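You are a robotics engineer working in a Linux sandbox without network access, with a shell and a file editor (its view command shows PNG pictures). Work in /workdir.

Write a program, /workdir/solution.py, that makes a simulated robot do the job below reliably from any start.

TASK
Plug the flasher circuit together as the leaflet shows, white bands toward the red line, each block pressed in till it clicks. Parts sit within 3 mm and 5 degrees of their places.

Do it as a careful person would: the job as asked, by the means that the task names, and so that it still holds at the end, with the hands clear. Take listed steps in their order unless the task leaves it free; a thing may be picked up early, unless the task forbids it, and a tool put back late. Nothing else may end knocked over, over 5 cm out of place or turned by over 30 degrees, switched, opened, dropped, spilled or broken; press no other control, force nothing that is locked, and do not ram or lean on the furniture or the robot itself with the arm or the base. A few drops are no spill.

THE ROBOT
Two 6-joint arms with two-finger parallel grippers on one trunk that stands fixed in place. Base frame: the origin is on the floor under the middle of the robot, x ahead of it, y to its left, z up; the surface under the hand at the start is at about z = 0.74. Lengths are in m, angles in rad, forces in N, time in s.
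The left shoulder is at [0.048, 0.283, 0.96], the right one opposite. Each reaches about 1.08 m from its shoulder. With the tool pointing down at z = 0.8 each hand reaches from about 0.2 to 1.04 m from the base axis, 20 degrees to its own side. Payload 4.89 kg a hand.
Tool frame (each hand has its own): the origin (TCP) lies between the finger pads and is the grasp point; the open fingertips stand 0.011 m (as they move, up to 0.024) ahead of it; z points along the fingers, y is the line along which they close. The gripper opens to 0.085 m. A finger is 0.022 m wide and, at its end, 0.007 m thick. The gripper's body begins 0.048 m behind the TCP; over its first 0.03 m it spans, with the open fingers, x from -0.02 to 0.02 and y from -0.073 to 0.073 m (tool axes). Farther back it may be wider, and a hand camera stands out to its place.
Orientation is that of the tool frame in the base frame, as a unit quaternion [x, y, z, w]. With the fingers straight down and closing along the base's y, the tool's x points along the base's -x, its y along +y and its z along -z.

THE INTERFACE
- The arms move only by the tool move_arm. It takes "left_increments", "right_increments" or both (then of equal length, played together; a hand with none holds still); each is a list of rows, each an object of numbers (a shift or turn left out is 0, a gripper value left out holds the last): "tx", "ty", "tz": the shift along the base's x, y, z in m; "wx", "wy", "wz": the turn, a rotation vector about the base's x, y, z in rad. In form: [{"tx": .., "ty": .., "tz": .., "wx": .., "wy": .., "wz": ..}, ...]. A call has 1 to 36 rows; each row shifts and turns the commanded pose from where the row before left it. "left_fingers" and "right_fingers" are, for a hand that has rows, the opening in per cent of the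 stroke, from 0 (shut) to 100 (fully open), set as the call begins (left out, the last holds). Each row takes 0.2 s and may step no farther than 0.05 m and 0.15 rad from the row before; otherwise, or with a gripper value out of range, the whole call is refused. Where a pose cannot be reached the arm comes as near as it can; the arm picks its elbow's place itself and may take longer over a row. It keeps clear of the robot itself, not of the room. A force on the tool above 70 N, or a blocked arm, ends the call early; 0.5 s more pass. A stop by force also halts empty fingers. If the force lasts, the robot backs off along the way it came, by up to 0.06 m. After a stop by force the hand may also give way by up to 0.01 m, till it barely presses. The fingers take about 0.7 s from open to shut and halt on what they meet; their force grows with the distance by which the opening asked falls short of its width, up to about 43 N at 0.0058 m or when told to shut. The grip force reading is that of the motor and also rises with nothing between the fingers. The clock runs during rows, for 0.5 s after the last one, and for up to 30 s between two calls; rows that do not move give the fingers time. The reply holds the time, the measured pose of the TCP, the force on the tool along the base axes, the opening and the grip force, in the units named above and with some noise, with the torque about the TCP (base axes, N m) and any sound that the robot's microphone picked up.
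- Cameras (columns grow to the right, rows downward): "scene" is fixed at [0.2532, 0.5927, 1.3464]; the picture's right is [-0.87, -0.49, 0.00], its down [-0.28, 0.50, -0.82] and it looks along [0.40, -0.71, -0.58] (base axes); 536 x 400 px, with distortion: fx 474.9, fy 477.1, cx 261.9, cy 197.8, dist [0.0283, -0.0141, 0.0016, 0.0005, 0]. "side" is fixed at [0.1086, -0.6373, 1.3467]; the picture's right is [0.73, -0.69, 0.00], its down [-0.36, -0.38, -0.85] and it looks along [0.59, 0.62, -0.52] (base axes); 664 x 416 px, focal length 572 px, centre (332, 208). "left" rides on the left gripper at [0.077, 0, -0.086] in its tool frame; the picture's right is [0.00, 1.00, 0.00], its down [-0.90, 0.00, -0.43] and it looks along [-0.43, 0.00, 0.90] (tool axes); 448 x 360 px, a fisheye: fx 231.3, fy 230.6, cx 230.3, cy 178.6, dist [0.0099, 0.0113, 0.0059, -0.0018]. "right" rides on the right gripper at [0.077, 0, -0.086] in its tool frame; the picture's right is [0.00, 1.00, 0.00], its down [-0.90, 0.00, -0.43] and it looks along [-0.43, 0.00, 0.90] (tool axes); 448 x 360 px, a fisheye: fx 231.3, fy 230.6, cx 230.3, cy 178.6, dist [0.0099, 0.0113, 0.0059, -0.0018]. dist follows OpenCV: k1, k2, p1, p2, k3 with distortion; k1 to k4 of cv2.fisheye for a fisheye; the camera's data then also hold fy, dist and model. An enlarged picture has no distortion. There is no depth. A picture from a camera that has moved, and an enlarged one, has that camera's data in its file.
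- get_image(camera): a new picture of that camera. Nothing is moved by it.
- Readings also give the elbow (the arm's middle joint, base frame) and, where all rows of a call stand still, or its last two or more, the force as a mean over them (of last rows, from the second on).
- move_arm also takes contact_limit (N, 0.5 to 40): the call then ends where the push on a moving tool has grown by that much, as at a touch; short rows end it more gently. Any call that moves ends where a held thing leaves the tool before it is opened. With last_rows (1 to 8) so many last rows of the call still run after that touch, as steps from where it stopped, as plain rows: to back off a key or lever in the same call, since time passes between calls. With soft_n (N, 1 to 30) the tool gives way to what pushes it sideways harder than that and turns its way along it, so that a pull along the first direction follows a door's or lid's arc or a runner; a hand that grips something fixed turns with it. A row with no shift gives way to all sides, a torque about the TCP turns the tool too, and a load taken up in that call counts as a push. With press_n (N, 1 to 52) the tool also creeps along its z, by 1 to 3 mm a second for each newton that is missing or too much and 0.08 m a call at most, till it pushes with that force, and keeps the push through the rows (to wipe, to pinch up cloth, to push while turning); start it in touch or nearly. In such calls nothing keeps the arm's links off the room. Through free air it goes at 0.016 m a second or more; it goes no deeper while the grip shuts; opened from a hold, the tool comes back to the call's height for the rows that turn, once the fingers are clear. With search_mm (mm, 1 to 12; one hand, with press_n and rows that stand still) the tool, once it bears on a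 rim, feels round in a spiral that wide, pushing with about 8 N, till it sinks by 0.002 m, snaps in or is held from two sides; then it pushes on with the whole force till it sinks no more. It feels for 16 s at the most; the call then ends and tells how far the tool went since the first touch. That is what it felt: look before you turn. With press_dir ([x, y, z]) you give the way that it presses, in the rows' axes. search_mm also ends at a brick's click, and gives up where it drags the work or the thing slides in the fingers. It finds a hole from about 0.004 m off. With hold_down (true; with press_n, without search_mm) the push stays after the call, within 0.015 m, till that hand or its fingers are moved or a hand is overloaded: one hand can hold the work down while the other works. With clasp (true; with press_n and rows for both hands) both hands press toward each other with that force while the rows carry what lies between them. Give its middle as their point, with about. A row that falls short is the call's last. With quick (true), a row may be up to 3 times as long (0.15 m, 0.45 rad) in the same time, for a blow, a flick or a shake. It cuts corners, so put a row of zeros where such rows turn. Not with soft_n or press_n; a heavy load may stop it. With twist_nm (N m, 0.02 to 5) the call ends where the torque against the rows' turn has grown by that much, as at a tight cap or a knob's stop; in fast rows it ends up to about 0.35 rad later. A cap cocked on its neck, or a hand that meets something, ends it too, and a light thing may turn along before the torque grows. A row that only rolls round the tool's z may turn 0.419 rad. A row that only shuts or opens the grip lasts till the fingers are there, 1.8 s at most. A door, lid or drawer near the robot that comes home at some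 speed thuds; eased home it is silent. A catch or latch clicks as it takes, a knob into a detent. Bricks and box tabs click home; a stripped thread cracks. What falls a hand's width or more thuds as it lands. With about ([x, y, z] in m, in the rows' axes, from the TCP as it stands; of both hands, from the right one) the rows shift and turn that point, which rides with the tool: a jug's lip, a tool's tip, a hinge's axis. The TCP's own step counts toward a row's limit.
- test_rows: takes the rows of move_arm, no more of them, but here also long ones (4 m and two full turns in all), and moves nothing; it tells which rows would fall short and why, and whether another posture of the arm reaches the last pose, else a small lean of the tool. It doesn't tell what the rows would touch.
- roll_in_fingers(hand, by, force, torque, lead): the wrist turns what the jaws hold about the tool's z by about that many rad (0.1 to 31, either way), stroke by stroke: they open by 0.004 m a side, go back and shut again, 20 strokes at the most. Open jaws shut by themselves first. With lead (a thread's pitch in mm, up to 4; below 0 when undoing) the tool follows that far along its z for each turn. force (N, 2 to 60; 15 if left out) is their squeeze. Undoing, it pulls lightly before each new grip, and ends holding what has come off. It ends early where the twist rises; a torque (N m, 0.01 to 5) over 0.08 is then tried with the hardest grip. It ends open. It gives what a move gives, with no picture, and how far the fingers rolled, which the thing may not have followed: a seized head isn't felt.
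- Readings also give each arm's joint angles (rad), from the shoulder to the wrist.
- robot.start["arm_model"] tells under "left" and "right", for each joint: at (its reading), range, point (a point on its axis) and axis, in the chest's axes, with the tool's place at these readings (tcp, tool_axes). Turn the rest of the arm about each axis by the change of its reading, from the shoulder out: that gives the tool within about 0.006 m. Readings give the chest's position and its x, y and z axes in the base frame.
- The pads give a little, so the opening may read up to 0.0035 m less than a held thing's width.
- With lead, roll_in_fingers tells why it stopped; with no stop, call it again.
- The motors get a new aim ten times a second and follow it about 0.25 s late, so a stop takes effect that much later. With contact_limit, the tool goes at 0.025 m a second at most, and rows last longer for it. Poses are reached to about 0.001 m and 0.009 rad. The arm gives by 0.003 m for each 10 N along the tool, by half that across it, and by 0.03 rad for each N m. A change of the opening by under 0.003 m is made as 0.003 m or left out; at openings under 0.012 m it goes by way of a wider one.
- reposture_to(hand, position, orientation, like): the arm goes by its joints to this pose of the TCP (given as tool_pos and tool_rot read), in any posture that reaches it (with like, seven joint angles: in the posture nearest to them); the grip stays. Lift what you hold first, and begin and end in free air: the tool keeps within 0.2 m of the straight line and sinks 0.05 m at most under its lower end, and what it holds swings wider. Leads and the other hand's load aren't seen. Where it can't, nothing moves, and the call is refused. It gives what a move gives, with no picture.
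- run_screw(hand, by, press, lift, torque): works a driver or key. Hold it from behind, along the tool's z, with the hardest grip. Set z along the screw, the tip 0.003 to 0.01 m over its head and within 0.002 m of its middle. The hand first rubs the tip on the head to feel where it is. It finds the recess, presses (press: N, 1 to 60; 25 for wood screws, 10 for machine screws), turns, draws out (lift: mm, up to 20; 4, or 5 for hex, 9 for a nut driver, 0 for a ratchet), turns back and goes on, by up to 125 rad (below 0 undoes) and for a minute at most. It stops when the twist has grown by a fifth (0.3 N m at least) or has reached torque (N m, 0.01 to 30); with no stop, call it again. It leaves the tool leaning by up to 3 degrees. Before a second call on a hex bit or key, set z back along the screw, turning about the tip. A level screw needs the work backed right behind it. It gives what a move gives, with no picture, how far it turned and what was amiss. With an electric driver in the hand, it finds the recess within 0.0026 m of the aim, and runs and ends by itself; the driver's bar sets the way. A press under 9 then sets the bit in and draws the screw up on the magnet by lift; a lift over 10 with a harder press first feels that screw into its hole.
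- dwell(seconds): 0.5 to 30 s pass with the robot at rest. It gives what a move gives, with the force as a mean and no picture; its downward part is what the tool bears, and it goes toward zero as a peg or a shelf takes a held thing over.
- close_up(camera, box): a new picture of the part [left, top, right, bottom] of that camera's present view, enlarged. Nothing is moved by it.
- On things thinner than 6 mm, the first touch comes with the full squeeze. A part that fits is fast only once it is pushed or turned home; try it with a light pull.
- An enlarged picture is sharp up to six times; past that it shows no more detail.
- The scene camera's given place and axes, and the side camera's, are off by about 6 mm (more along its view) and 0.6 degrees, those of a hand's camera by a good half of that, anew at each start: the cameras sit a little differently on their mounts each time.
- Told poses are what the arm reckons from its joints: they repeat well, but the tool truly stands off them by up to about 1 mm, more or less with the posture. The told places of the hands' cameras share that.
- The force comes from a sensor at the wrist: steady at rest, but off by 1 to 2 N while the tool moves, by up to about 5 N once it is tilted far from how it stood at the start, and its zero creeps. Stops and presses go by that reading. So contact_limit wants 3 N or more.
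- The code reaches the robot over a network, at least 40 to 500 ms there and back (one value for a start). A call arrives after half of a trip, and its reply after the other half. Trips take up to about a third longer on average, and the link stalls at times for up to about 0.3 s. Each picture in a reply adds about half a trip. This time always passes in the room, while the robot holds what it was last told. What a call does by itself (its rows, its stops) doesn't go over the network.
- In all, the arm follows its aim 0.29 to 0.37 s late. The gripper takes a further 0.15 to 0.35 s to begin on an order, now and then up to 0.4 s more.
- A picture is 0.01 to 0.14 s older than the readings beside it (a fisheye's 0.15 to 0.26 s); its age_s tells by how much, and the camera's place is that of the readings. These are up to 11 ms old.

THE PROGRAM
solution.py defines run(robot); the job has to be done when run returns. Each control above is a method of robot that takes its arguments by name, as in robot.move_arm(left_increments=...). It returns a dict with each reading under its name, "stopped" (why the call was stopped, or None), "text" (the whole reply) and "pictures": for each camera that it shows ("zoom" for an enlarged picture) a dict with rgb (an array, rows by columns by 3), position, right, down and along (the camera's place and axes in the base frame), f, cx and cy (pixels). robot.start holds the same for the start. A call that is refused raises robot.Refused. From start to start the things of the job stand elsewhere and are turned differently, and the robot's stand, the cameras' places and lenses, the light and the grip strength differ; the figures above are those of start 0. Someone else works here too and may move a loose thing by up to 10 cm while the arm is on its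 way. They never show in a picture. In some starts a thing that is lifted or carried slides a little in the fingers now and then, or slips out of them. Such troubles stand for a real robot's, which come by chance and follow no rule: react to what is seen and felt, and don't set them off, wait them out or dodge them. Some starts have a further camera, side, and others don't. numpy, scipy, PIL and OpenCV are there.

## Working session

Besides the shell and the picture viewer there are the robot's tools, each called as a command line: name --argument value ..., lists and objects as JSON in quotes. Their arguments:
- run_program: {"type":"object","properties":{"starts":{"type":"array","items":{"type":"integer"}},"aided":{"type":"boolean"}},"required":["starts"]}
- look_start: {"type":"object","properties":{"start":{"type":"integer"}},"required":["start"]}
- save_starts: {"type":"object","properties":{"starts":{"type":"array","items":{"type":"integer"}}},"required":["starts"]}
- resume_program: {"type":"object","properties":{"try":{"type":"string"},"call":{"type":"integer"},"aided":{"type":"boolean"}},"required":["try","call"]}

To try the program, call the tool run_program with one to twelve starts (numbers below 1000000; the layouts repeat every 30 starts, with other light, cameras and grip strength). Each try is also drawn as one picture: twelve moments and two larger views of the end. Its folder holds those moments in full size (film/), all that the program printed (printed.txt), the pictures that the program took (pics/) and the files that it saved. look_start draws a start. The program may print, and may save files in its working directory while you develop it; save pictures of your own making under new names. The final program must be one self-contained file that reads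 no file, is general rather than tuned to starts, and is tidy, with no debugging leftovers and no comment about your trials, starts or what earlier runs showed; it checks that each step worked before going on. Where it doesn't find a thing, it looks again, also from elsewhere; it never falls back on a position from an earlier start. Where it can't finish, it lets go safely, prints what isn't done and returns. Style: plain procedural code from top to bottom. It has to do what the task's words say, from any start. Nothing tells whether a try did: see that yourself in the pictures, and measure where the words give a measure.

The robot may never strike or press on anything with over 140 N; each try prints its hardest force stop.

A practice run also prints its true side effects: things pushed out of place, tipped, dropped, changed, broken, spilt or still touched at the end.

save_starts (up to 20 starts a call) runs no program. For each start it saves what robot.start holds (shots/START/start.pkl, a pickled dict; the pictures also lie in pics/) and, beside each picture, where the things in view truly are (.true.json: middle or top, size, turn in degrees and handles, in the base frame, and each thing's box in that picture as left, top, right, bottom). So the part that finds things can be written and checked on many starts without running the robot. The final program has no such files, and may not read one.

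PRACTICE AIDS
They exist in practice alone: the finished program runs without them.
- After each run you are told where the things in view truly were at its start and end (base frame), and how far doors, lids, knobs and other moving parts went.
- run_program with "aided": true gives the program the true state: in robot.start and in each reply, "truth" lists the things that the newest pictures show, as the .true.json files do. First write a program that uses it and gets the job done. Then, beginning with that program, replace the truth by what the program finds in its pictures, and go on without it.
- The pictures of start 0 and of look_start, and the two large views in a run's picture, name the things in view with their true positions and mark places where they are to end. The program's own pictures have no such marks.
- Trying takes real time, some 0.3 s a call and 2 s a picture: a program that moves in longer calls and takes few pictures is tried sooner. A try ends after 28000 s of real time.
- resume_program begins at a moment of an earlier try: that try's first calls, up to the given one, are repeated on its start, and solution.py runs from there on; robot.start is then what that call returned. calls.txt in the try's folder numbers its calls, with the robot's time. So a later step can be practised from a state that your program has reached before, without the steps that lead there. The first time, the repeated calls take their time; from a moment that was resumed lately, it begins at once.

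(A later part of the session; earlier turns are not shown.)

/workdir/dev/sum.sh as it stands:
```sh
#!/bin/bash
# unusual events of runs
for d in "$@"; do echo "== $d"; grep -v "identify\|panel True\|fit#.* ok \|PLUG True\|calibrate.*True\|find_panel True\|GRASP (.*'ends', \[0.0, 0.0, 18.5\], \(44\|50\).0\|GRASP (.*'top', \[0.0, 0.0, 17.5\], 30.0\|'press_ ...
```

run_program --starts '[84,85,87,89,60,63,64,72,74,82,88,73]'

```text
start 84: the program ran to its end; ended at 952 s after 536 calls; force stops 0; side effects: none; picture: runs/016_start84/film.png
truly, at the start (base frame, m): plug-in panel middle [0.621, -0.083, 0.759], turned -90.0 degrees; blue resistor block middle [0.477, 0.006, 0.749], turned 71.0 degrees; capacitor block middle [0.477, 0.123, 0.749], turned -124.0 degrees; lamp block middle [0.703, 0.14, 0.749], turned 8.0 degrees; transistor block middle [0.714, 0.214, 0.749], turned 97.0 degrees; yellow resistor block middle [0.592, 0.293, 0.749], turned 107.0 degrees; yellow resistor block middle [0.51, -0.41, 0.749], turned 152.0 degrees; transistor block middle [0.459, -0.231, 0.749], turned -176.0 degrees; lamp block middle [0.457, -0.103, 0.749], turned 6.0 degrees; capacitor block middle [0.75, -0.417, 0.749], turned -105.0 degrees; blue resistor block middle [0.461, -0.301, 0.749], turned -58.0 degrees; purple resistor block middle [0.632, 0.15, 0.765], turned -90.0 degrees; block holder middle [0.597, 0.15, 0.748], turned -90.0 degrees; purple resistor block middle [0.562, -0.382, 0.765], turned -90.0 degrees; block holder middle [0.597, -0.33, 0.748], turned -90.0 degrees; yellow banana plug middle [0.6, 0.459, 0.746], turned -90.0 degrees
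truly, at the end (base frame, m): plug-in panel middle [0.618, -0.084, 0.759], turned -89.0 degrees; blue resistor block middle [0.678, -0.114, 0.773], turned 91.0 degrees; capacitor block middle [0.598, -0.142, 0.774], turned -89.0 degrees; lamp block middle [0.633, -0.174, 0.775], turned -89.0 degrees; transistor block middle [0.561, -0.175, 0.773], turned -90.0 degrees; yellow resistor block middle [0.679, -0.174, 0.773], turned 91.0 degrees; yellow resistor block middle [0.677, 0.006, 0.773], turned -89.0 degrees; transistor block middle [0.559, 0.005, 0.773], turned -90.0 degrees; lamp block middle [0.631, 0.006, 0.775], turned -90.0 degrees; capacitor block middle [0.597, -0.026, 0.774], turned 90.0 degrees; blue resistor block middle [0.677, -0.054, 0.773], turned -89.0 degrees; purple resistor block middle [0.562, -0.382, 0.765], turned -90.0 degrees; yellow test lead middle [0.504, 0.485, 0.743]; yellow banana plug middle [0.6, 0.459, 0.746], turned -90.0 degrees; yellow banana plug middle [0.6, 0.511, 0.746], turned -90.0 degrees; block holder middle [0.597, -0.33, 0.748], turned -90.0 degrees
All blocks are plugged in.
real 1514 cpu 98 calls 536 {'get_image': 93, 'move_arm': 1054, 'close_up': 159}

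start 85: the program ran to its end; ended at 1185 s after 551 calls; force stops 0; side effects: none; picture: runs/016_start85/film.png
truly, at the start (base frame, m): plug-in panel middle [0.667, 0.06, 0.759], turned -90.0 degrees; blue resistor block middle [0.542, 0.29, 0.749], turned -88.0 degrees; capacitor block middle [0.576, 0.471, 0.749], turned -153.0 degrees; lamp block middle [0.517, 0.227, 0.749], turned -5.0 degrees; transistor block middle [0.699, 0.434, 0.749], turned 174.0 degrees; yellow resistor block middle [0.507, 0.17, 0.749], turned 12.0 degrees; yellow resistor block middle [0.718, -0.289, 0.749], turned -89.0 degrees; transistor block middle [0.763, -0.138, 0.749], turned 141.0 degrees; lamp block middle [0.492, -0.191, 0.749], turned 15.0 degrees; capacitor block middle [0.514, 0.094, 0.749], turned -68.0 degrees; blue resistor block middle [0.557, -0.205, 0.749], turned -174.0 degrees; purple resistor block middle [0.682, 0.3, 0.765], turned -90.0 degrees; purple resistor block middle [0.612, -0.232, 0.765], turned -90.0 degrees; block holder middle [0.647, 0.3, 0.748], turned -90.0 degrees; block holder middle [0.647, -0.18, 0.748], turned -90.0 degrees; yellow banana plug middle [0.65, 0.609, 0.746], turned -90.0 degrees
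truly, at the end (base frame, m): plug-in panel middle [0.664, 0.059, 0.759], turned -90.0 degrees; blue resistor block middle [0.724, 0.029, 0.773], turned 90.0 degrees; capacitor block middle [0.644, 0.117, 0.774], turned -90.0 degrees; lamp block middle [0.679, -0.031, 0.775], turned -90.0 degrees; transistor block middle [0.607, -0.031, 0.773], turned -90.0 degrees; yellow resistor block middle [0.725, -0.031, 0.773], turned 90.0 degrees; yellow resistor block middle [0.724, 0.149, 0.773], turned -90.0 degrees; transistor block middle [0.606, 0.149, 0.773], turned -90.0 degrees; lamp block middle [0.678, 0.149, 0.775], turned -90.0 degrees; capacitor block middle [0.645, 0.001, 0.774], turned -90.0 degrees; blue resistor block middle [0.724, 0.089, 0.773], turned -90.0 degrees; solder spool middle [0.657, -0.565, 0.755], turned -90.0 degrees; stepper motor box middle [0.577, -0.655, 0.764], turned -86.0 degrees; yellow test lead middle [0.555, 0.635, 0.743]; yellow banana plug middle [0.65, 0.609, 0.746], turned -90.0 degrees; block holder middle [0.647, 0.3, 0.748], turned -90.0 degrees
All blocks are plugged in.
real 1661 cpu 96 calls 551 {'get_image': 121, 'move_arm': 1165, 'close_up': 208}

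start 87: the program ran to its end; ended at 1092 s after 544 calls; force stops 0; side effects: none; picture: runs/016_start87/film.png
truly, at the start (base frame, m): plug-in panel middle [0.619, 0.023, 0.759], turned -90.0 degrees; blue resistor block middle [0.478, 0.139, 0.749], turned 1.0 degrees; capacitor block middle [0.45, 0.085, 0.749], turned 70.0 degrees; lamp block middle [0.478, -0.102, 0.749], turned 55.0 degrees; transistor block middle [0.702, 0.237, 0.749], turned -79.0 degrees; yellow resistor block middle [0.466, 0.195, 0.749], turned 19.0 degrees; yellow resistor block middle [0.453, -0.041, 0.749], turned 52.0 degrees; transistor block middle [0.456, -0.185, 0.749], turned -11.0 degrees; lamp block middle [0.695, -0.197, 0.749], turned -64.0 degrees; capacitor block middle [0.698, -0.282, 0.749], turned -146.0 degrees; blue resistor block middle [0.455, -0.252, 0.749], turned -60.0 degrees; purple resistor block middle [0.562, -0.282, 0.765], turned -90.0 degrees; purple resistor block middle [0.632, 0.25, 0.765], turned -90.0 degrees; block holder middle [0.597, -0.23, 0.748], turned -90.0 degrees; block holder middle [0.597, 0.25, 0.748], turned -90.0 degrees; leaflet middle [0.853, 0.077, 0.873], turned -88.0 degrees
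truly, at the end (base frame, m): plug-in panel middle [0.619, 0.022, 0.759], turned -89.0 degrees; blue resistor block middle [0.679, -0.007, 0.773], turned 91.0 degrees; capacitor block middle [0.6, -0.036, 0.774], turned -89.0 degrees; lamp block middle [0.634, -0.068, 0.775], turned -89.0 degrees; transistor block middle [0.562, -0.068, 0.773], turned -89.0 degrees; yellow resistor block middle [0.68, -0.067, 0.773], turned 91.0 degrees; yellow resistor block middle [0.678, 0.113, 0.773], turned -90.0 degrees; transistor block middle [0.56, 0.112, 0.773], turned -89.0 degrees; lamp block middle [0.632, 0.112, 0.775], turned -89.0 degrees; capacitor block middle [0.598, 0.08, 0.774], turned -89.0 degrees; blue resistor block middle [0.679, 0.053, 0.773], turned -89.0 degrees; yellow test lead middle [0.505, 0.585, 0.743]; yellow banana plug middle [0.6, 0.559, 0.746], turned -90.0 degrees; solder spool middle [0.607, -0.615, 0.755], turned -90.0 degrees; yellow banana plug middle [0.6, 0.611, 0.746], turned -90.0 degrees; purple resistor block middle [0.562, -0.282, 0.765], turned -90.0 degrees
All blocks are plugged in.
real 1589 cpu 101 calls 544 {'get_image': 108, 'move_arm': 1094, 'close_up': 205}

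start 89: the program ran to its end; ended at 1118 s after 549 calls; force stops 0; side effects: none; picture: runs/016_start89/film.png
truly, at the start (base frame, m): plug-in panel middle [0.546, -0.009, 0.759], turned -179.0 degrees; blue resistor block middle [0.715, 0.186, 0.749], turned -128.0 degrees; capacitor block middle [0.738, 0.342, 0.749], turned 160.0 degrees; lamp block middle [0.611, 0.357, 0.749], turned 179.0 degrees; transistor block middle [0.489, 0.227, 0.749], turned -121.0 degrees; yellow resistor block middle [0.46, 0.15, 0.749], turned 69.0 degrees; yellow resistor block middle [0.48, -0.189, 0.749], turned 97.0 degrees; transistor block middle [0.72, -0.183, 0.749], turned -52.0 degrees; lamp block middle [0.487, -0.29, 0.749], turned -148.0 degrees; capacitor block middle [0.454, -0.311, 0.749], turned -30.0 degrees; blue resistor block middle [0.736, -0.334, 0.749], turned 18.0 degrees; purple resistor block middle [0.562, -0.332, 0.765], turned -90.0 degrees; block holder middle [0.597, -0.28, 0.748], turned -90.0 degrees; purple resistor block middle [0.632, 0.2, 0.765], turned -90.0 degrees; block holder middle [0.597, 0.2, 0.748], turned -90.0 degrees; leaflet middle [0.871, -0.028, 0.873], turned -90.0 degrees
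truly, at the end (base frame, m): plug-in panel middle [0.546, -0.009, 0.759], turned -179.0 degrees; blue resistor block middle [0.517, -0.069, 0.773], turned -179.0 degrees; capacitor block middle [0.488, 0.011, 0.774], turned 1.0 degrees; lamp block middle [0.456, -0.024, 0.775], turned -179.0 degrees; transistor block middle [0.455, 0.048, 0.773], turned -179.0 degrees; yellow resistor block middle [0.457, -0.07, 0.773], turned 1.0 degrees; yellow resistor block middle [0.637, -0.068, 0.773], turned -179.0 degrees; transistor block middle [0.635, 0.05, 0.773], turned -179.0 degrees; lamp block middle [0.636, -0.022, 0.775], turned -179.0 degrees; capacitor block middle [0.604, 0.012, 0.774], turned -179.0 degrees; blue resistor block middle [0.577, -0.069, 0.773], turned -179.0 degrees; yellow test lead middle [0.505, 0.535, 0.743]; yellow banana plug middle [0.6, 0.509, 0.746], turned -90.0 degrees; purple resistor block middle [0.562, -0.332, 0.765], turned -90.0 degrees; yellow banana plug middle [0.6, 0.561, 0.746], turned -90.0 degrees; solder spool middle [0.607, -0.665, 0.755], turned -90.0 degrees
All blocks are plugged in.
real 1650 cpu 94 calls 549 {'get_image': 102, 'move_arm': 1175, 'close_up': 180}

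start 60: the program ran to its end; ended at 905 s after 523 calls; force stops 0; side effects: none; picture: runs/016_start60/film.png
truly, at the start (base frame, m): plug-in panel middle [0.674, 0.02, 0.759], turned -90.0 degrees; blue resistor block middle [0.523, 0.074, 0.749], turned 178.0 degrees; capacitor block middle [0.75, 0.201, 0.749], turned -102.0 degrees; lamp block middle [0.504, -0.04, 0.749], turned 4.0 degrees; transistor block middle [0.509, 0.193, 0.749], turned -139.0 degrees; yellow resistor block middle [0.816, 0.221, 0.749], turned -53.0 degrees; yellow resistor block middle [0.592, -0.148, 0.765], turned -73.0 degrees; transistor block middle [0.656, -0.362, 0.749], turned 108.0 degrees; lamp block middle [0.763, -0.158, 0.749], turned 16.0 degrees; capacitor block middle [0.763, -0.248, 0.749], turned 113.0 degrees; blue resistor block middle [0.536, -0.22, 0.749], turned -23.0 degrees; purple resistor block middle [0.612, -0.282, 0.765], turned -90.0 degrees; block holder middle [0.647, -0.23, 0.748], turned -90.0 degrees; purple resistor block middle [0.682, 0.25, 0.765], turned -90.0 degrees; block holder middle [0.647, 0.25, 0.748], turned -90.0 degrees; leaflet middle [0.916, -0.09, 0.873], turned -88.0 degrees
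truly, at the end (base frame, m): plug-in panel middle [0.674, 0.02, 0.759], turned -90.0 degrees; blue resistor block middle [0.734, -0.01, 0.773], turned 90.0 degrees; capacitor block middle [0.653, -0.038, 0.774], turned -90.0 degrees; lamp block middle [0.688, 0.11, 0.775], turned -90.0 degrees; transistor block middle [0.615, -0.07, 0.773], turned -90.0 degrees; yellow resistor block middle [0.734, 0.11, 0.773], turned 90.0 degrees; yellow resistor block middle [0.733, -0.07, 0.773], turned -90.0 degrees; transistor block middle [0.616, 0.11, 0.773], turned -90.0 degrees; lamp block middle [0.687, -0.07, 0.775], turned -90.0 degrees; capacitor block middle [0.654, 0.078, 0.774], turned 90.0 degrees; blue resistor block middle [0.734, 0.05, 0.773], turned -90.0 degrees; solder spool middle [0.657, -0.615, 0.755], turned -90.0 degrees; purple resistor block middle [0.612, -0.282, 0.765], turned -90.0 degrees; stepper motor box middle [0.577, -0.705, 0.764], turned -86.0 degrees; block holder middle [0.647, 0.25, 0.748], turned -90.0 degrees; purple resistor block middle [0.682, 0.25, 0.765], turned -90.0 degrees
All blocks are plugged in.
real 1435 cpu 94 calls 523 {'get_image': 90, 'move_arm': 991, 'close_up': 172}

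start 63: the program ran to its end; ended at 952 s after 551 calls; force stops 0; side effects: none; picture: runs/016_start63/film.png
truly, at the start (base frame, m): plug-in panel middle [0.69, -0.088, 0.759], turned -88.0 degrees; blue resistor block middle [0.665, 0.332, 0.749], turned -39.0 degrees; capacitor block middle [0.488, -0.011, 0.749], turned -106.0 degrees; lamp block middle [0.632, 0.251, 0.749], turned 94.0 degrees; transistor block middle [0.53, 0.24, 0.749], turned -9.0 degrees; yellow resistor block middle [0.502, 0.131, 0.749], turned -126.0 degrees; yellow resistor block middle [0.612, -0.278, 0.765], turned -90.0 degrees; transistor block middle [0.522, -0.414, 0.749], turned 172.0 degrees; lamp block middle [0.505, -0.232, 0.749], turned 3.0 degrees; capacitor block middle [0.77, -0.282, 0.749], turned -95.0 degrees; blue resistor block middle [0.527, -0.307, 0.749], turned 49.0 degrees; purple resistor block middle [0.612, -0.382, 0.765], turned -90.0 degrees; purple resistor block middle [0.682, 0.15, 0.765], turned -90.0 degrees; block holder middle [0.647, 0.15, 0.748], turned -90.0 degrees; block holder middle [0.647, -0.33, 0.748], turned -90.0 degrees; solder spool middle [0.657, -0.715, 0.755], turned -90.0 degrees
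truly, at the end (base frame, m): plug-in panel middle [0.69, -0.088, 0.759], turned -88.0 degrees; blue resistor block middle [0.751, -0.116, 0.773], turned 91.0 degrees; capacitor block middle [0.672, -0.147, 0.774], turned 91.0 degrees; lamp block middle [0.706, -0.178, 0.775], turned -89.0 degrees; transistor block middle [0.635, -0.18, 0.773], turned -88.0 degrees; yellow resistor block middle [0.747, 0.004, 0.773], turned 92.0 degrees; yellow resistor block middle [0.752, -0.176, 0.773], turned -89.0 degrees; transistor block middle [0.629, 0.0, 0.773], turned -88.0 degrees; lamp block middle [0.701, 0.002, 0.775], turned -89.0 degrees; capacitor block middle [0.668, -0.031, 0.774], turned 92.0 degrees; blue resistor block middle [0.749, -0.056, 0.773], turned -88.0 degrees; yellow test lead middle [0.555, 0.485, 0.743]; purple resistor block middle [0.612, -0.382, 0.765], turned -90.0 degrees; yellow banana plug middle [0.65, 0.459, 0.746], turned -90.0 degrees; yellow banana plug middle [0.65, 0.511, 0.746], turned -90.0 degrees; block holder middle [0.647, -0.33, 0.748], turned -90.0 degrees
All blocks are plugged in.
real 1501 cpu 112 calls 551 {'get_image': 118, 'move_arm': 1012, 'close_up': 174}

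start 64: the program ran to its end; ended at 959 s after 554 calls; force stops 0; side effects: none; picture: runs/016_start64/film.png
truly, at the start (base frame, m): plug-in panel middle [0.641, -0.04, 0.759], turned -95.0 degrees; blue resistor block middle [0.516, 0.313, 0.749], turned 8.0 degrees; capacitor block middle [0.676, 0.356, 0.749], turned -87.0 degrees; lamp block middle [0.597, 0.313, 0.749], turned -139.0 degrees; transistor block middle [0.74, 0.23, 0.749], turned -93.0 degrees; yellow resistor block middle [0.523, 0.173, 0.749], turned -41.0 degrees; yellow resistor block middle [0.518, -0.231, 0.749], turned 174.0 degrees; transistor block middle [0.729, -0.377, 0.749], turned -168.0 degrees; lamp block middle [0.736, -0.225, 0.749], turned 143.0 degrees; capacitor block middle [0.777, -0.3, 0.749], turned 125.0 degrees; blue resistor block middle [0.509, -0.314, 0.749], turned 13.0 degrees; purple resistor block middle [0.682, 0.2, 0.765], turned -90.0 degrees; block holder middle [0.647, 0.2, 0.748], turned -90.0 degrees; purple resistor block middle [0.612, -0.332, 0.765], turned -90.0 degrees; block holder middle [0.647, -0.28, 0.748], turned -90.0 degrees; yellow banana plug middle [0.65, 0.509, 0.746], turned -90.0 degrees
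truly, at the end (base frame, m): plug-in panel middle [0.641, -0.04, 0.759], turned -95.0 degrees; blue resistor block middle [0.698, -0.075, 0.773], turned 85.0 degrees; capacitor block middle [0.616, -0.096, 0.774], turned 85.0 degrees; lamp block middle [0.647, -0.131, 0.775], turned -95.0 degrees; transistor block middle [0.576, -0.124, 0.773], turned -95.0 degrees; yellow resistor block middle [0.693, -0.135, 0.773], turned 85.0 degrees; yellow resistor block middle [0.709, 0.044, 0.773], turned -95.0 degrees; transistor block middle [0.592, 0.055, 0.773], turned -95.0 degrees; lamp block middle [0.663, 0.048, 0.775], turned -95.0 degrees; capacitor block middle [0.627, 0.02, 0.774], turned -95.0 degrees; blue resistor block middle [0.704, -0.015, 0.773], turned -95.0 degrees; yellow test lead middle [0.554, 0.535, 0.743]; yellow banana plug middle [0.65, 0.509, 0.746], turned -90.0 degrees; purple resistor block middle [0.612, -0.332, 0.765], turned -90.0 degrees; yellow banana plug middle [0.65, 0.561, 0.746], turned -90.0 degrees; solder spool middle [0.657, -0.665, 0.755], turned -90.0 degrees
All blocks are plugged in.
real 1505 cpu 100 calls 554 {'get_image': 101, 'move_arm': 1032, 'close_up': 176}

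start 72: the program ran to its end; ended at 1056 s after 611 calls; force stops 0; side effects: none; picture: runs/016_start72/film.png
truly, at the start (base frame, m): plug-in panel middle [0.667, 0.06, 0.759], turned -90.0 degrees; blue resistor block middle [0.621, 0.48, 0.749], turned -37.0 degrees; capacitor block middle [0.536, 0.253, 0.749], turned 80.0 degrees; lamp block middle [0.566, 0.355, 0.749], turned 79.0 degrees; transistor block middle [0.8, 0.395, 0.749], turned -82.0 degrees; yellow resistor block middle [0.826, 0.331, 0.749], turned 76.0 degrees; yellow resistor block middle [0.756, -0.202, 0.749], turned -47.0 degrees; transistor block middle [0.514, -0.052, 0.749], turned -13.0 degrees; lamp block middle [0.503, -0.239, 0.749], turned -57.0 degrees; capacitor block middle [0.507, 0.021, 0.749], turned 89.0 degrees; blue resistor block middle [0.752, -0.131, 0.749], turned 98.0 degrees; purple resistor block middle [0.682, 0.3, 0.765], turned -90.0 degrees; purple resistor block middle [0.612, -0.232, 0.765], turned -90.0 degrees; block holder middle [0.647, 0.3, 0.748], turned -90.0 degrees; block holder middle [0.647, -0.18, 0.748], turned -90.0 degrees; leaflet middle [0.914, -0.01, 0.873], turned -93.0 degrees
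truly, at the end (base frame, m): plug-in panel middle [0.666, 0.059, 0.759], turned -90.0 degrees; blue resistor block middle [0.725, 0.028, 0.773], turned 90.0 degrees; capacitor block middle [0.645, 0.001, 0.774], turned 89.0 degrees; lamp block middle [0.679, -0.031, 0.775], turned -91.0 degrees; transistor block middle [0.607, -0.031, 0.773], turned -91.0 degrees; yellow resistor block middle [0.725, -0.032, 0.773], turned 90.0 degrees; yellow resistor block middle [0.726, 0.148, 0.773], turned -90.0 degrees; transistor block middle [0.608, 0.149, 0.773], turned -91.0 degrees; lamp block middle [0.68, 0.149, 0.775], turned -91.0 degrees; capacitor block middle [0.646, 0.117, 0.774], turned 90.0 degrees; blue resistor block middle [0.726, 0.088, 0.773], turned -91.0 degrees; solder spool middle [0.657, -0.565, 0.755], turned -90.0 degrees; stepper motor box middle [0.577, -0.655, 0.764], turned -86.0 degrees; yellow test lead middle [0.555, 0.635, 0.743]; yellow banana plug middle [0.65, 0.609, 0.746], turned -90.0 degrees; block holder middle [0.647, 0.3, 0.748], turned -90.0 degrees
All blocks are plugged in.
real 1631 cpu 112 calls 611 {'get_image': 102, 'move_arm': 1135, 'close_up': 187}

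start 74: the program ran to its end; ended at 1000 s after 547 calls; force stops 0; side effects: none; picture: runs/016_start74/film.png
truly, at the start (base frame, m): plug-in panel middle [0.767, 0.06, 0.759], turned -90.0 degrees; blue resistor block middle [0.626, 0.248, 0.749], turned 56.0 degrees; capacitor block middle [0.613, 0.316, 0.749], turned 151.0 degrees; lamp block middle [0.832, 0.426, 0.749], turned -2.0 degrees; transistor block middle [0.861, 0.269, 0.749], turned 2.0 degrees; yellow resistor block middle [0.859, 0.335, 0.749], turned 48.0 degrees; yellow resistor block middle [0.6, -0.116, 0.749], turned -82.0 degrees; transistor block middle [0.846, -0.139, 0.749], turned 117.0 degrees; lamp block middle [0.663, -0.131, 0.749], turned -58.0 degrees; capacitor block middle [0.872, -0.253, 0.749], turned 148.0 degrees; blue resistor block middle [0.635, -0.283, 0.749], turned -92.0 degrees; purple resistor block middle [0.782, 0.3, 0.765], turned -90.0 degrees; block holder middle [0.747, 0.3, 0.748], turned -90.0 degrees; purple resistor block middle [0.712, -0.232, 0.765], turned -90.0 degrees; block holder middle [0.747, -0.18, 0.748], turned -90.0 degrees; yellow banana plug middle [0.75, 0.609, 0.746], turned -90.0 degrees
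truly, at the end (base frame, m): plug-in panel middle [0.767, 0.06, 0.759], turned -90.0 degrees; blue resistor block middle [0.826, 0.03, 0.773], turned 90.0 degrees; capacitor block middle [0.746, 0.002, 0.774], turned -90.0 degrees; lamp block middle [0.78, -0.03, 0.775], turned -90.0 degrees; transistor block middle [0.708, -0.03, 0.773], turned -90.0 degrees; yellow resistor block middle [0.826, -0.03, 0.773], turned 90.0 degrees; yellow resistor block middle [0.827, 0.15, 0.773], turned -90.0 degrees; transistor block middle [0.709, 0.15, 0.773], turned -90.0 degrees; lamp block middle [0.781, 0.15, 0.775], turned -90.0 degrees; capacitor block middle [0.747, 0.118, 0.774], turned -90.0 degrees; blue resistor block middle [0.827, 0.09, 0.773], turned -90.0 degrees; yellow test lead middle [0.655, 0.635, 0.743]; stepper motor box middle [0.677, -0.655, 0.764], turned -86.0 degrees; yellow banana plug middle [0.75, 0.609, 0.746], turned -90.0 degrees; block holder middle [0.747, 0.3, 0.748], turned -90.0 degrees; yellow banana plug middle [0.75, 0.661, 0.746], turned -90.0 degrees
All blocks are plugged in.
real 1537 cpu 98 calls 547 {'get_image': 96, 'move_arm': 1093, 'close_up': 172}

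start 82: the program ran to its end; ended at 1007 s after 545 calls; force stops 0; side effects: none; picture: runs/016_start82/film.png
truly, at the start (base frame, m): plug-in panel middle [0.675, -0.032, 0.759], turned -90.0 degrees; blue resistor block middle [0.761, 0.147, 0.749], turned -172.0 degrees; capacitor block middle [0.507, 0.214, 0.749], turned 57.0 degrees; lamp block middle [0.836, 0.264, 0.749], turned 95.0 degrees; transistor block middle [0.633, 0.355, 0.749], turned 64.0 degrees; yellow resistor block middle [0.497, -0.083, 0.749], turned 159.0 degrees; yellow resistor block middle [0.514, -0.178, 0.749], turned -141.0 degrees; transistor block middle [0.806, -0.277, 0.749], turned 176.0 degrees; lamp block middle [0.81, -0.348, 0.749], turned -101.0 degrees; capacitor block middle [0.52, -0.256, 0.749], turned 86.0 degrees; blue resistor block middle [0.783, -0.225, 0.76], turned 94.0 degrees; purple resistor block middle [0.612, -0.332, 0.765], turned -90.0 degrees; block holder middle [0.647, -0.28, 0.748], turned -90.0 degrees; purple resistor block middle [0.682, 0.2, 0.765], turned -90.0 degrees; block holder middle [0.647, 0.2, 0.748], turned -90.0 degrees; leaflet middle [0.917, -0.028, 0.873], turned -89.0 degrees
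truly, at the end (base frame, m): plug-in panel middle [0.675, -0.032, 0.759], turned -90.0 degrees; blue resistor block middle [0.735, -0.002, 0.773], turned 90.0 degrees; capacitor block middle [0.655, -0.09, 0.774], turned 90.0 degrees; lamp block middle [0.689, -0.122, 0.775], turned -90.0 degrees; transistor block middle [0.617, -0.122, 0.773], turned -90.0 degrees; yellow resistor block middle [0.735, -0.122, 0.773], turned -90.0 degrees; yellow resistor block middle [0.735, 0.058, 0.773], turned -90.0 degrees; transistor block middle [0.617, 0.058, 0.773], turned -90.0 degrees; lamp block middle [0.689, 0.058, 0.775], turned -90.0 degrees; capacitor block middle [0.655, 0.026, 0.774], turned 89.0 degrees; blue resistor block middle [0.735, -0.062, 0.773], turned 90.0 degrees; yellow test lead middle [0.554, 0.535, 0.743]; yellow banana plug middle [0.65, 0.509, 0.746], turned -90.0 degrees; purple resistor block middle [0.612, -0.332, 0.765], turned -90.0 degrees; yellow banana plug middle [0.65, 0.561, 0.746], turned -90.0 degrees; solder spool middle [0.657, -0.665, 0.755], turned -90.0 degrees
All blocks are plugged in.
real 1547 cpu 96 calls 545 {'get_image': 98, 'move_arm': 1087, 'close_up': 181}

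start 88: the program ran to its end; ended at 1100 s after 592 calls; force stops 0; side effects: none; picture: runs/016_start88/film.png
truly, at the start (base frame, m): plug-in panel middle [0.563, 0.062, 0.759], turned -180.0 degrees; blue resistor block middle [0.615, 0.428, 0.749], turned 33.0 degrees; capacitor block middle [0.701, 0.214, 0.749], turned 147.0 degrees; lamp block middle [0.562, 0.248, 0.768], turned -90.0 degrees; transistor block middle [0.481, 0.275, 0.749], turned -30.0 degrees; yellow resistor block middle [0.765, 0.412, 0.749], turned 48.0 degrees; yellow resistor block middle [0.469, -0.131, 0.749], turned 8.0 degrees; transistor block middle [0.691, -0.142, 0.749], turned 66.0 degrees; lamp block middle [0.694, -0.086, 0.749], turned -21.0 degrees; capacitor block middle [0.725, -0.221, 0.749], turned -13.0 degrees; blue resistor block middle [0.465, -0.206, 0.749], turned 104.0 degrees; purple resistor block middle [0.632, 0.3, 0.765], turned -90.0 degrees; block holder middle [0.597, 0.3, 0.748], turned -90.0 degrees; purple resistor block middle [0.562, -0.232, 0.765], turned -90.0 degrees; block holder middle [0.597, -0.18, 0.748], turned -90.0 degrees; leaflet middle [0.859, 0.084, 0.873], turned -85.0 degrees
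truly, at the end (base frame, m): plug-in panel middle [0.562, 0.061, 0.759], turned -179.0 degrees; blue resistor block middle [0.533, 0.0, 0.773], turned 1.0 degrees; capacitor block middle [0.503, 0.08, 0.774], turned 1.0 degrees; lamp block middle [0.652, 0.048, 0.775], turned -179.0 degrees; transistor block middle [0.471, 0.117, 0.773], turned -179.0 degrees; yellow resistor block middle [0.473, -0.001, 0.773], turned -179.0 degrees; yellow resistor block middle [0.653, 0.002, 0.773], turned -179.0 degrees; transistor block middle [0.651, 0.12, 0.773], turned -180.0 degrees; lamp block middle [0.472, 0.045, 0.775], turned -179.0 degrees; capacitor block middle [0.619, 0.082, 0.774], turned -179.0 degrees; blue resistor block middle [0.593, 0.001, 0.773], turned -180.0 degrees; solder spool middle [0.607, -0.565, 0.755], turned -90.0 degrees; stepper motor box middle [0.527, -0.655, 0.764], turned -86.0 degrees; yellow test lead middle [0.505, 0.635, 0.743]; yellow banana plug middle [0.6, 0.609, 0.746], turned -90.0 degrees; purple resistor block middle [0.632, 0.3, 0.765], turned -90.0 degrees
All blocks are plugged in.
real 1655 cpu 114 calls 592 {'get_image': 118, 'move_arm': 1161, 'close_up': 173}

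start 73: the program ran to its end; ended at 1206 s after 599 calls; force stops 0; side effects: none; picture: runs/016_start73/film.png
truly, at the start (base frame, m): plug-in panel middle [0.617, 0.06, 0.759], turned -90.0 degrees; blue resistor block middle [0.689, 0.246, 0.749], turned -115.0 degrees; capacitor block middle [0.823, 0.309, 0.749], turned 84.0 degrees; lamp block middle [0.578, 0.399, 0.749], turned -5.0 degrees; transistor block middle [0.681, 0.34, 0.749], turned -87.0 degrees; yellow resistor block middle [0.728, 0.31, 0.749], turned 177.0 degrees; yellow resistor block middle [0.443, -0.085, 0.749], turned -139.0 degrees; transistor block middle [0.52, -0.278, 0.749], turned -98.0 degrees; lamp block middle [0.474, -0.2, 0.749], turned 12.0 degrees; capacitor block middle [0.741, -0.223, 0.749], turned 121.0 degrees; blue resistor block middle [0.692, -0.125, 0.749], turned 112.0 degrees; purple resistor block middle [0.562, -0.232, 0.765], turned -90.0 degrees; block holder middle [0.597, -0.18, 0.748], turned -90.0 degrees; purple resistor block middle [0.632, 0.3, 0.765], turned -90.0 degrees; block holder middle [0.597, 0.3, 0.748], turned -90.0 degrees; yellow banana plug middle [0.6, 0.609, 0.746], turned -90.0 degrees
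truly, at the end (base frame, m): plug-in panel middle [0.617, 0.06, 0.759], turned -90.0 degrees; blue resistor block middle [0.677, 0.03, 0.773], turned 90.0 degrees; capacitor block middle [0.597, 0.002, 0.774], turned 90.0 degrees; lamp block middle [0.631, -0.03, 0.775], turned -90.0 degrees; transistor block middle [0.559, -0.03, 0.773], turned -91.0 degrees; yellow resistor block middle [0.677, -0.03, 0.773], turned 90.0 degrees; yellow resistor block middle [0.676, 0.15, 0.773], turned -90.0 degrees; transistor block middle [0.558, 0.15, 0.773], turned -90.0 degrees; lamp block middle [0.63, 0.15, 0.775], turned -90.0 degrees; capacitor block middle [0.596, 0.118, 0.774], turned 89.0 degrees; blue resistor block middle [0.677, 0.09, 0.773], turned -90.0 degrees; solder spool middle [0.607, -0.565, 0.755], turned -90.0 degrees; stepper motor box middle [0.527, -0.655, 0.764], turned -86.0 degrees; yellow test lead middle [0.505, 0.635, 0.743]; yellow banana plug middle [0.6, 0.609, 0.746], turned -90.0 degrees; purple resistor block middle [0.632, 0.3, 0.765], turned -90.0 degrees
All blocks are plugged in.
real 1746 cpu 120 calls 599 {'get_image': 108, 'move_arm': 1236, 'close_up': 187}
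```

```bash
cd /workdir; ls runs/016_start73; W=170 dev/sum.sh runs/016_* | grep -v "contact_limit': 8.0}\|search_mm.*snap\|'contact_limit': 3.0\|press_n': 5.0" | cut -c1-150
```

```text
calls.txt
film
film.png
log.pkl
pics
printed.txt
solution.py
trace.txt
== runs/016_start60
[75 120] survey 2 12 0.446 ('821.0, -97.0, 740.0', 2.0)
== runs/016_start63
[70 117] survey 2 12 0.447 ('820.0, -76.0, 740.0', 2.0)
[202 355]  fit#38 pick_up yellow left NO [-44.81, 0.0, 0.0, 0.0, 0.05] [-38.0, -57.0] d [0.5, 1.7, -3.8] [-0.0, -0.1, -0.3]
[202 355] PICK_UP False [0.044, 0.028] [[0.3, 0.4, 0.0], [-0.1, 0.3, 0.8]]
[209 364] INSPECT None yellow [502.6, 133.5, 749.1]
[237 401] survey 2 9 0.446 ('820.0, -77.0, 740.0', 2.0)
== runs/016_start64
[69 119] survey 2 12 0.445 ('805.0, 24.0, 741.0', -6.0)
[76 139]  fit#13 pick_up blue right NO [-38.2, 0.03, 0.0, 0.0, 0.04] [-24.0, -29.0] d [4.0, 0.4, -0.2] [-0.1, -0.0, 0.0]
[76 139] PICK_UP False [0.0853, 0.0439] [[-0.1, 0.2, -0.6], [0.1, 0.7, 0.2]]
[125 218] INSPECT None blue [505.3, -314.1, 749.6]
[304 527] GRASP None
[304 527] DRAG [25.6, -21.6, 0.0] [0.0, 0.0, -1.0]
[463 802] GRASP ('transistor', 'right', 'ends', [3.0, 0.0, 18.5], 45.0)
== runs/016_start72
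[74 120] survey 1 12 0.446 ('817.0, -8.0, 741.0', -3.0)
[112 198]  fit#24 measure_held blue left NO [24.15, 28.34, 0.4, 0.94, -1.0] [24.0] hold [1.2, -0.3, 17.6] [0.0, -0.0, -0.0]
[112 198] LINE_UP False [0.018, 0.0456] [[0.1, 0.3, -0.2], [0.5, 0.2, 0.3]]
[282 480]   move left {'contact_limit': 5.0} [0.5679, 0.3534, 0.7793] [1.2, 0.1, 1.5] 0.0432 heard None stopped in row 2 (left hand): the force on the
[283 484] CLOSE_ON False [0.0432, 0.0276] [[0.1, -0.1, -0.4], [0.0, 0.2, 0.1]]
[283 484] PICK_UP False [0.0432, 0.0276] [[0.1, -0.1, -0.4], [0.0, 0.2, 0.1]]
[339 578]   move left {'contact_limit': 5.0} [0.5661, 0.353, 0.7791] [0.5, 0.2, 0.4] 0.0435 heard None stopped in row 2 (left hand): the force on the 
[340 582] CLOSE_ON False [0.0435, 0.0456] [[0.2, 0.3, -0.1], [-0.3, 0.5, -0.1]]
[340 582] PICK_UP False [0.0435, 0.0456] [[0.2, 0.3, -0.1], [-0.3, 0.5, -0.1]]
[344 587] DRAG [-41.4, 1.3, 0.0] [0.0, 0.0, -1.0]
[504 872]  fit#96 pick_up transistor left NO [-59.17, 0.0, 0.0, 0.0, 0.03] [-64.0, -85.0] d [-5.3, -1.2, -4.1] [-0.1, 3.1, 0.0]
[504 872] PICK_UP False [0.0495, 0.0279] [[0.2, 0.0, 1.0], [-0.5, -0.3, 0.1]]
[558 959] INSPECT None transistor [797.2, 394.5, 749.1]
== runs/016_start73
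[71 143] survey 2 11 0.397 ('764.0, 48.0, 740.0', 3.0)
[75 159] GRASP None
[75 159] DRAG [13.6, -11.5, 0.0] [0.0, 0.0, -1.0]
[130 269] GRASP None
[130 269] DRAG [12.9, 5.0, 0.0] [0.0, 0.0, -1.0]
[279 553] GRASP None
[279 553] DRAG [-9.0, 24.0, 0.0] [0.0, 0.0, -1.0]
[431 853] GRASP None
[431 853] DRAG [-17.1, 37.7, 0.0] [-0.39, 0.0, -0.92]
[493 988] GRASP None
[493 988] DRAG [28.7, 7.3, 0.0] [0.0, 0.0, -1.0]
== runs/016_start74
[69 121] survey 2 12 0.547 ('906.0, 40.0, 740.0', 2.0)
[295 534] GRASP None
[295 534] DRAG [-29.6, 0.6, 0.0] [0.0, 0.0, -1.0]
[445 807] GRASP ('transistor', 'right', 'ends', [3.0, 0.0, 18.5], 50.0)
[489 884] GRASP None
[489 884] DRAG [11.0, 27.5, 0.0] [0.0, 0.0, -1.0]
== runs/016_start82
[74 132] survey 2 12 0.447 ('821.0, -28.0, 740.0', 0.0)
[324 605] CLOSE_ON False [0.0321, 0.03] [[0.5, 0.2, -0.6], [0.5, 0.8, -0.8]]
[326 610] HAND_OVER False [0.0321, 0.03] [[0.4, -0.1, -0.9], [0.1, -0.3, 0.4]]
[459 842] GRASP ('transistor', 'right', 'ends', [-3.0, 0.0, 18.5], 50.0)
== runs/016_start84
[73 122] survey 2 12 0.394 ('761.0, -78.0, 741.0', -5.0)
[165 291] GRASP None
[165 291] DRAG [-17.4, 3.9, 0.0] [0.0, 0.0, -1.0]
== runs/016_start85
[72 151] survey 2 12 0.451 ('821.0, 32.0, 740.0', 0.0)
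[399 851]   move left {} [0.5744, 0.4725, 0.8701] [0.6, 0.0, -0.6] 0.0 heard None stopped in row 4 (left hand): the held thing left the tool; the comm
[399 853]   TRAVEL False left [664.7, 73.0, 857.5] [574.4, 472.5, 870.1]
[399 853] HAND_OVER False [0.0, 0.0275] [[0.6, 0.0, -0.6], [0.0, -0.3, -0.5]]
[414 884] CLOSE_ON False [0.0451, 0.0275] [[1.0, 0.3, -0.2], [-1.6, 0.4, 0.2]]
[414 884] PICK_UP False [0.0451, 0.0275] [[1.0, 0.3, -0.2], [-1.6, 0.4, 0.2]]
[419 889] INSPECT None capacitor [579.9, 465.9, 749.2]
[422 895] GRASP ('capacitor', 'left', 'ends', [-3.0, 0.0, 18.5], 44.0)
== runs/016_start87
[75 138] survey 2 11 0.399 ('757.0, 70.0, 740.0', 3.0)
[79 157] GRASP ('blue', 'left', 'ends', [0.0, 0.0, 18.5], 39.0)
[127 255]  fit#28 pick_up blue right NO [-38.36, 0.0, 0.0, 0.0, 0.02] [26.0, -13.0] d [0.1, 0.4, -0.1] [-0.1, -0.0, -0.4]
[127 255] PICK_UP False [0.046, 0.044] [[-0.6, 0.0, -0.3], [0.2, 0.1, 0.6]]
[132 261] INSPECT None blue [453.1, -249.1, 749.2]
[267 528] GRASP None
[267 528] DRAG [12.7, 5.6, 0.0] [0.0, 0.0, -1.0]
[322 644] GRASP ('lamp', 'right', 'ends', [-3.0, 0.0, 18.5], 44.0)
[369 738] GRASP ('capacitor', 'right', 'ends', [3.0, 0.0, 18.5], 44.0)
== runs/016_start88
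[73 131] survey 2 12 0.395 ('764.0, 74.0, 741.0', 5.0)
[179 343]   move left {} [0.6628, 0.4081, 0.8706] [0.2, -0.3, 0.3] 0.0 heard thud stopped in row 5 (left hand): the held thing left the tool; the comm
[179 344]   TRAVEL False left [562.5, 75.4, 856.8] [662.8, 408.1, 870.6]
[179 344] HAND_OVER False [0.0, 0.0455] [[0.2, -0.3, 0.3], [-0.4, 0.2, 0.7]]
[209 386] survey 2 10 0.395 ('764.0, 74.0, 741.0', 5.0)
[340 626] GRASP ('lamp', 'right', 'ends', [0.0, 0.0, 18.5], 39.0)
[487 893] GRASP None
[487 893] DRAG [18.9, 10.7, 0.0] [0.0, 0.0, -1.0]
== runs/016_start89
[70 136] survey 2 12 0.394 ('774.0, -29.0, 740.0', 0.0)
[423 864]  fit#77 hand_over capacitor right NO [-11.44, 10.86, 0.22, 0.5, -1.0] [-11.0] d [-1.6, 6.4, 0.6] [-0.0, 0.0, 0.0]
[425 870] HAND_OVER False [0.032, 0.0296] [[0.2, 0.5, 2.2], [0.3, 0.8, -1.1]]
```

View /workdir/runs/016_start73/film.png

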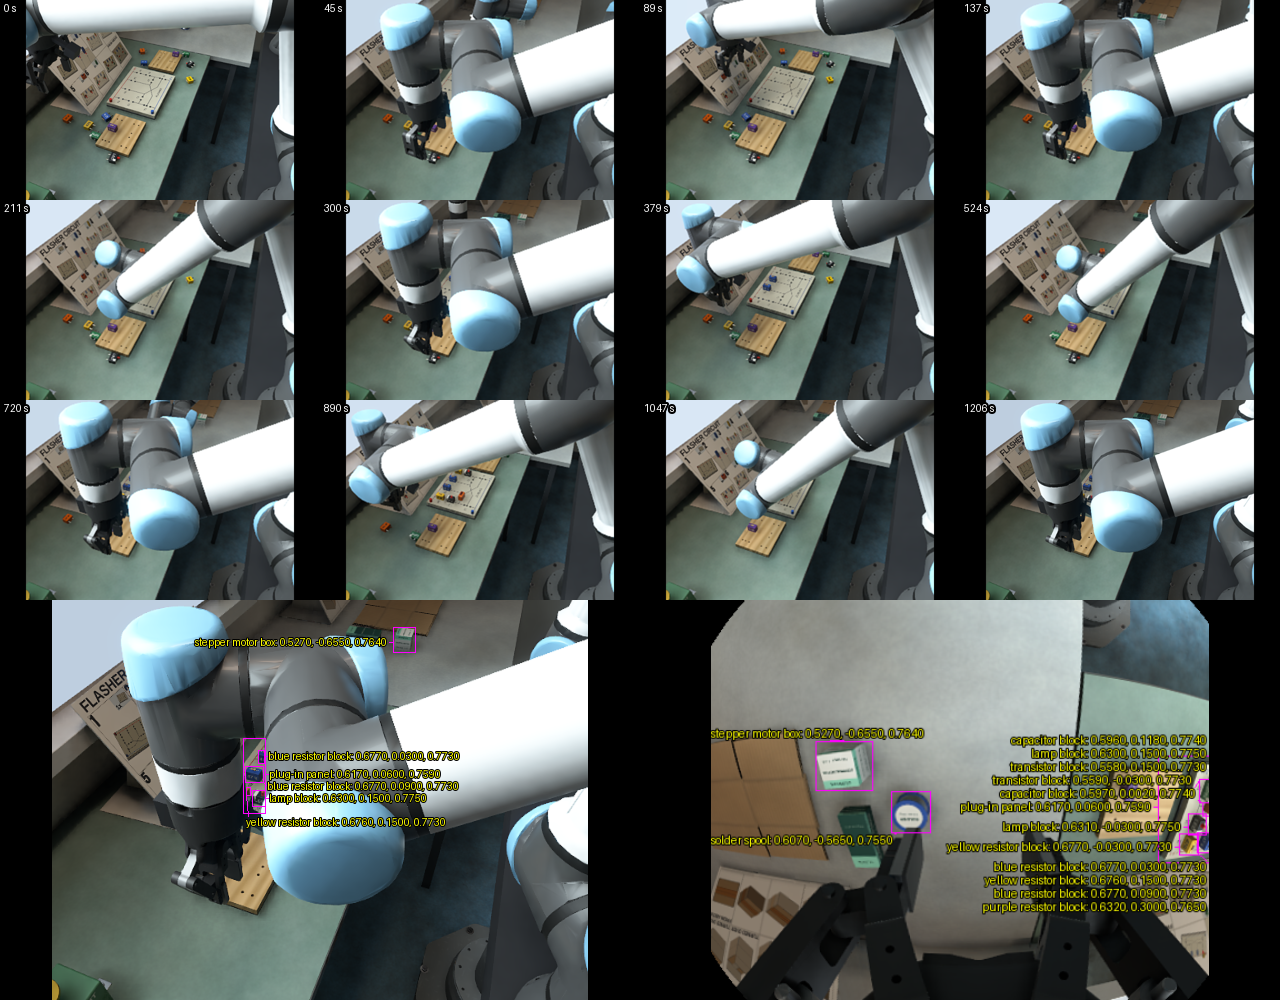

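```bash
cd /workdir; sed -n "/^\[318 /,+7p" runs/016_start82/trace.txt | cut -c1-200; grep -B3 -A6 "^\[324 " runs/016_start82/trace.txt | cut -c1-200; echo; grep -B4 -A5 "^\[423 " runs/016_start89/trace.txt | cut -c1-200; echo;  grep -B5 -A8 "^\[414 884\] CLOSE" runs/016_start85/trace.txt | cut -c1-200; echo; grep -B4 -A8 "^\[112 198\]  fit" runs/016_start72/trace.txt | cut -c1-200
```

```text
[304 567]  fit#57 pick_up lamp left ok [97.15, 62.06, 0.73, 1.0, 0.95] [176.0, 64.0] d [-0.2, 0.8, -0.7] [0.5, -0.4, -0.2]
[313 584]  fit#58 measure_held lamp left ok [56.4, 30.24, 0.52, 0.72, 0.69] [56.0, 50.0] hold [0.4, 1.6, 18.5] [-0.0, -16.2, 0.0]
[320 597]  fit#59 hand_over lamp right ok [45.47, 29.76, 0.41, 0.99, -1.0] [45.0] d [1.1, 2.3, -0.6] [0.0, 0.0, 0.0]
[324 605] CLOSE_ON False [0.0321, 0.03] [[0.5, 0.2, -0.6], [0.5, 0.8, -0.8]]
[326 610] HAND_OVER False [0.0321, 0.03] [[0.4, -0.1, -0.9], [0.1, -0.3, 0.4]]
[329 613]  fit#60 measure_held lamp left ok [93.49, 64.43, 0.76, 1.0, 0.85] [93.0, 69.0] hold [-1.5, 0.1, 20.3] [-0.0, 0.7, 0.0]
[336 625]  fit#61 hand_over lamp right ok [85.83, 64.0, 0.82, 1.0, -1.0] [86.0] d [0.1, -1.9, -0.1] [0.1, 0.0, 0.0]
[341 633]  fit#62 measure_held lamp left ok [60.33, 49.13, 0.79, -1.0, 0.89] [60.0, 56.0] hold [0.2, -1.5, 17.9] [0.0, -0.7, -0.0]
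[346 649]  fit#63 measure_held lamp right ok [89.95, 61.86, 0.68, 1.0, -1.0] [90.0, 42.0] hold [0.1, 0.2, 20.0] [0.0, -0.7, 0.0]
[347 649]  panel True 182 212 [675.4, -31.4, 763.5] -90.14

[401 809]  fit#74 identify yellow left NO [9.24, 19.31, 0.28, 0.49, 0.49] [9.0, 1.0] [602.0, 489.0, 756.0] up [-1.0, -0.0, 0.0]
[401 809] GRASP ('capacitor', 'left', 'ends', [0.0, 0.0, 18.5], 44.0)
[407 830]  fit#75 pick_up capacitor left ok [60.28, 62.65, 0.86, 0.26, 0.97] [144.0, 59.0] d [0.2, 0.6, 0.3] [0.5, 0.0, -0.6]
[416 852]  fit#76 measure_held capacitor left ok [44.8, 33.16, 0.68, 0.63, 0.59] [45.0, 43.0] hold [3.5, -1.2, 21.7] [0.0, -17.2, -0.0]
[423 864]  fit#77 hand_over capacitor right NO [-11.44, 10.86, 0.22, 0.5, -1.0] [-11.0] d [-1.6, 6.4, 0.6] [-0.0, 0.0, 0.0]
[425 870] HAND_OVER False [0.032, 0.0296] [[0.2, 0.5, 2.2], [0.3, 0.8, -1.1]]
[428 874]  fit#78 measure_held capacitor left ok [56.17, 42.17, 0.58, 0.82, 0.89] [56.0, 51.0] hold [2.1, 0.7, 21.9] [0.0, 4.4, -0.0]
[435 887]  fit#79 hand_over capacitor right ok [53.66, 43.16, 0.93, 0.55, -1.0] [54.0] d [0.2, 2.9, 0.1] [0.0, -0.0, 0.2]
[440 896]  fit#80 measure_held capacitor left ok [65.02, 52.7, 0.87, 0.78, 0.93] [65.0, 22.0] hold [0.3, -1.4, 15.3] [-0.0, 0.7, 0.0]
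[445 909]  fit#81 measure_held capacitor right ok [27.63, 41.16, 0.62, 0.77, -1.0] [28.0] hold [0.3, 0.1, 16.6] [0.0, 0.7, 0.0]

[399 853] HAND_OVER False [0.0, 0.0275] [[0.6, 0.0, -0.6], [0.0, -0.3, -0.5]]
[403 858]  fit#76 identify capacitor left ok [84.93, 46.96, 0.94, 1.0, 0.87] [85.0, 40.0] [580.0, 466.0, 749.0] up [0.0, -1.0, -0.0]
[405 863]  fit#77 identify capacitor left ok [86.46, 47.81, 0.96, 1.0, 0.87] [86.0, 39.0] [580.0, 466.0, 749.0] up [0.0, -1.0, -0.0]
[406 863] GRASP ('capacitor', 'left', 'ends', [0.0, 0.0, 18.5], 44.0)
[410 874]  fit#78 pick_up capacitor left ok [92.99, 60.87, 0.96, 1.0, 0.87] [180.0, 93.0] d [0.3, 1.2, -0.3] [-0.3, 0.1, 0.1]
[414 884] CLOSE_ON False [0.0451, 0.0275] [[1.0, 0.3, -0.2], [-1.6, 0.4, 0.2]]
[414 884] PICK_UP False [0.0451, 0.0275] [[1.0, 0.3, -0.2], [-1.6, 0.4, 0.2]]
[417 889]  fit#79 identify capacitor left NO [-35.48, 0.0, 0.0, 0.0, -1.0] [-35.0, -35.0] [589.0, 473.0, 764.0] up [0.0, 0.0, 1.0]
[419 889]  fit#80 identify capacitor left ok [67.86, 44.33, 0.79, 0.98, 0.95] [68.0, 40.0] [643.0, 409.0, 749.0] up [0.0, -1.0, -0.0]
[419 889] INSPECT None capacitor [579.9, 465.9, 749.2]
[421 895]  fit#81 identify capacitor left ok [88.54, 47.3, 0.95, 1.0, 0.94] [89.0, 39.0] [643.0, 409.0, 749.0] up [0.0, -1.0, -0.0]
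[422 895] GRASP ('capacitor', 'left', 'ends', [-3.0, 0.0, 18.5], 44.0)
[426 906]  fit#82 pick_up capacitor left ok [91.73, 60.54, 0.95, 0.98, 0.94] [180.0, 94.0] d [0.3, 1.0, -0.3] [-0.3, 0.1, 0.3]
[434 927]  fit#83 measure_held capacitor left ok [66.27, 46.65, 0.75, 1.0, 0.27] [66.0, 52.0] hold [-3.9, -0.7, 19.0] [0.0, 1.5, -0.0]

[106 194]  fit#22 measure_held blue left ok [22.52, 36.06, 0.51, 0.65, -1.0] [23.0] hold [1.2, 0.2, 17.5] [0.0, -0.0, -0.0]
[107 194]  panel True 226 239 [666.7, 58.9, 763.6] -90.12
[109 196]  fit#23 measure_held blue left ok [32.73, 37.37, 0.53, 0.93, -1.0] [33.0] hold [1.2, -0.4, 19.0] [0.0, -0.0, -0.0]
[110 196]  panel True 201 211 [666.9, 58.6, 763.8] -90.12
[112 198]  fit#24 measure_held blue left NO [24.15, 28.34, 0.4, 0.94, -1.0] [24.0] hold [1.2, -0.3, 17.6] [0.0, -0.0, -0.0]
[112 198] LINE_UP False [0.018, 0.0456] [[0.1, 0.3, -0.2], [0.5, 0.2, 0.3]]
[117 207]  fit#25 measure_held blue right ok [53.69, 44.71, 0.89, 0.57, 0.83] [54.0, 8.0] hold [1.0, 1.2, 19.0] [0.0, 0.5, -0.0]
[122 219]  fit#26 measure_held blue left ok [20.06, 33.38, 0.47, 0.66, -1.0] [20.0] hold [1.0, 0.1, 19.2] [0.0, 0.5, -0.0]
[123 219]  panel True 224 239 [666.9, 58.8, 763.9] -90.1
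[125 220]  fit#27 measure_held blue left ok [27.26, 32.55, 0.46, 0.91, -1.0] [27.0] hold [1.0, 0.2, 19.3] [0.0, 0.4, -0.0]
[126 220]  panel True 221 236 [666.7, 58.8, 763.8] -90.12
[128 222]   move left {'press_n': 22.0, 'press_dir': [0.0, 0.0, -1.0]} [0.7276, 0.0894, 0.7958] [-7.9, 6.2, 21.9] 0.018 heard snap None
[128 225] PRESS True [0.0, 0.9, 0.7]
```

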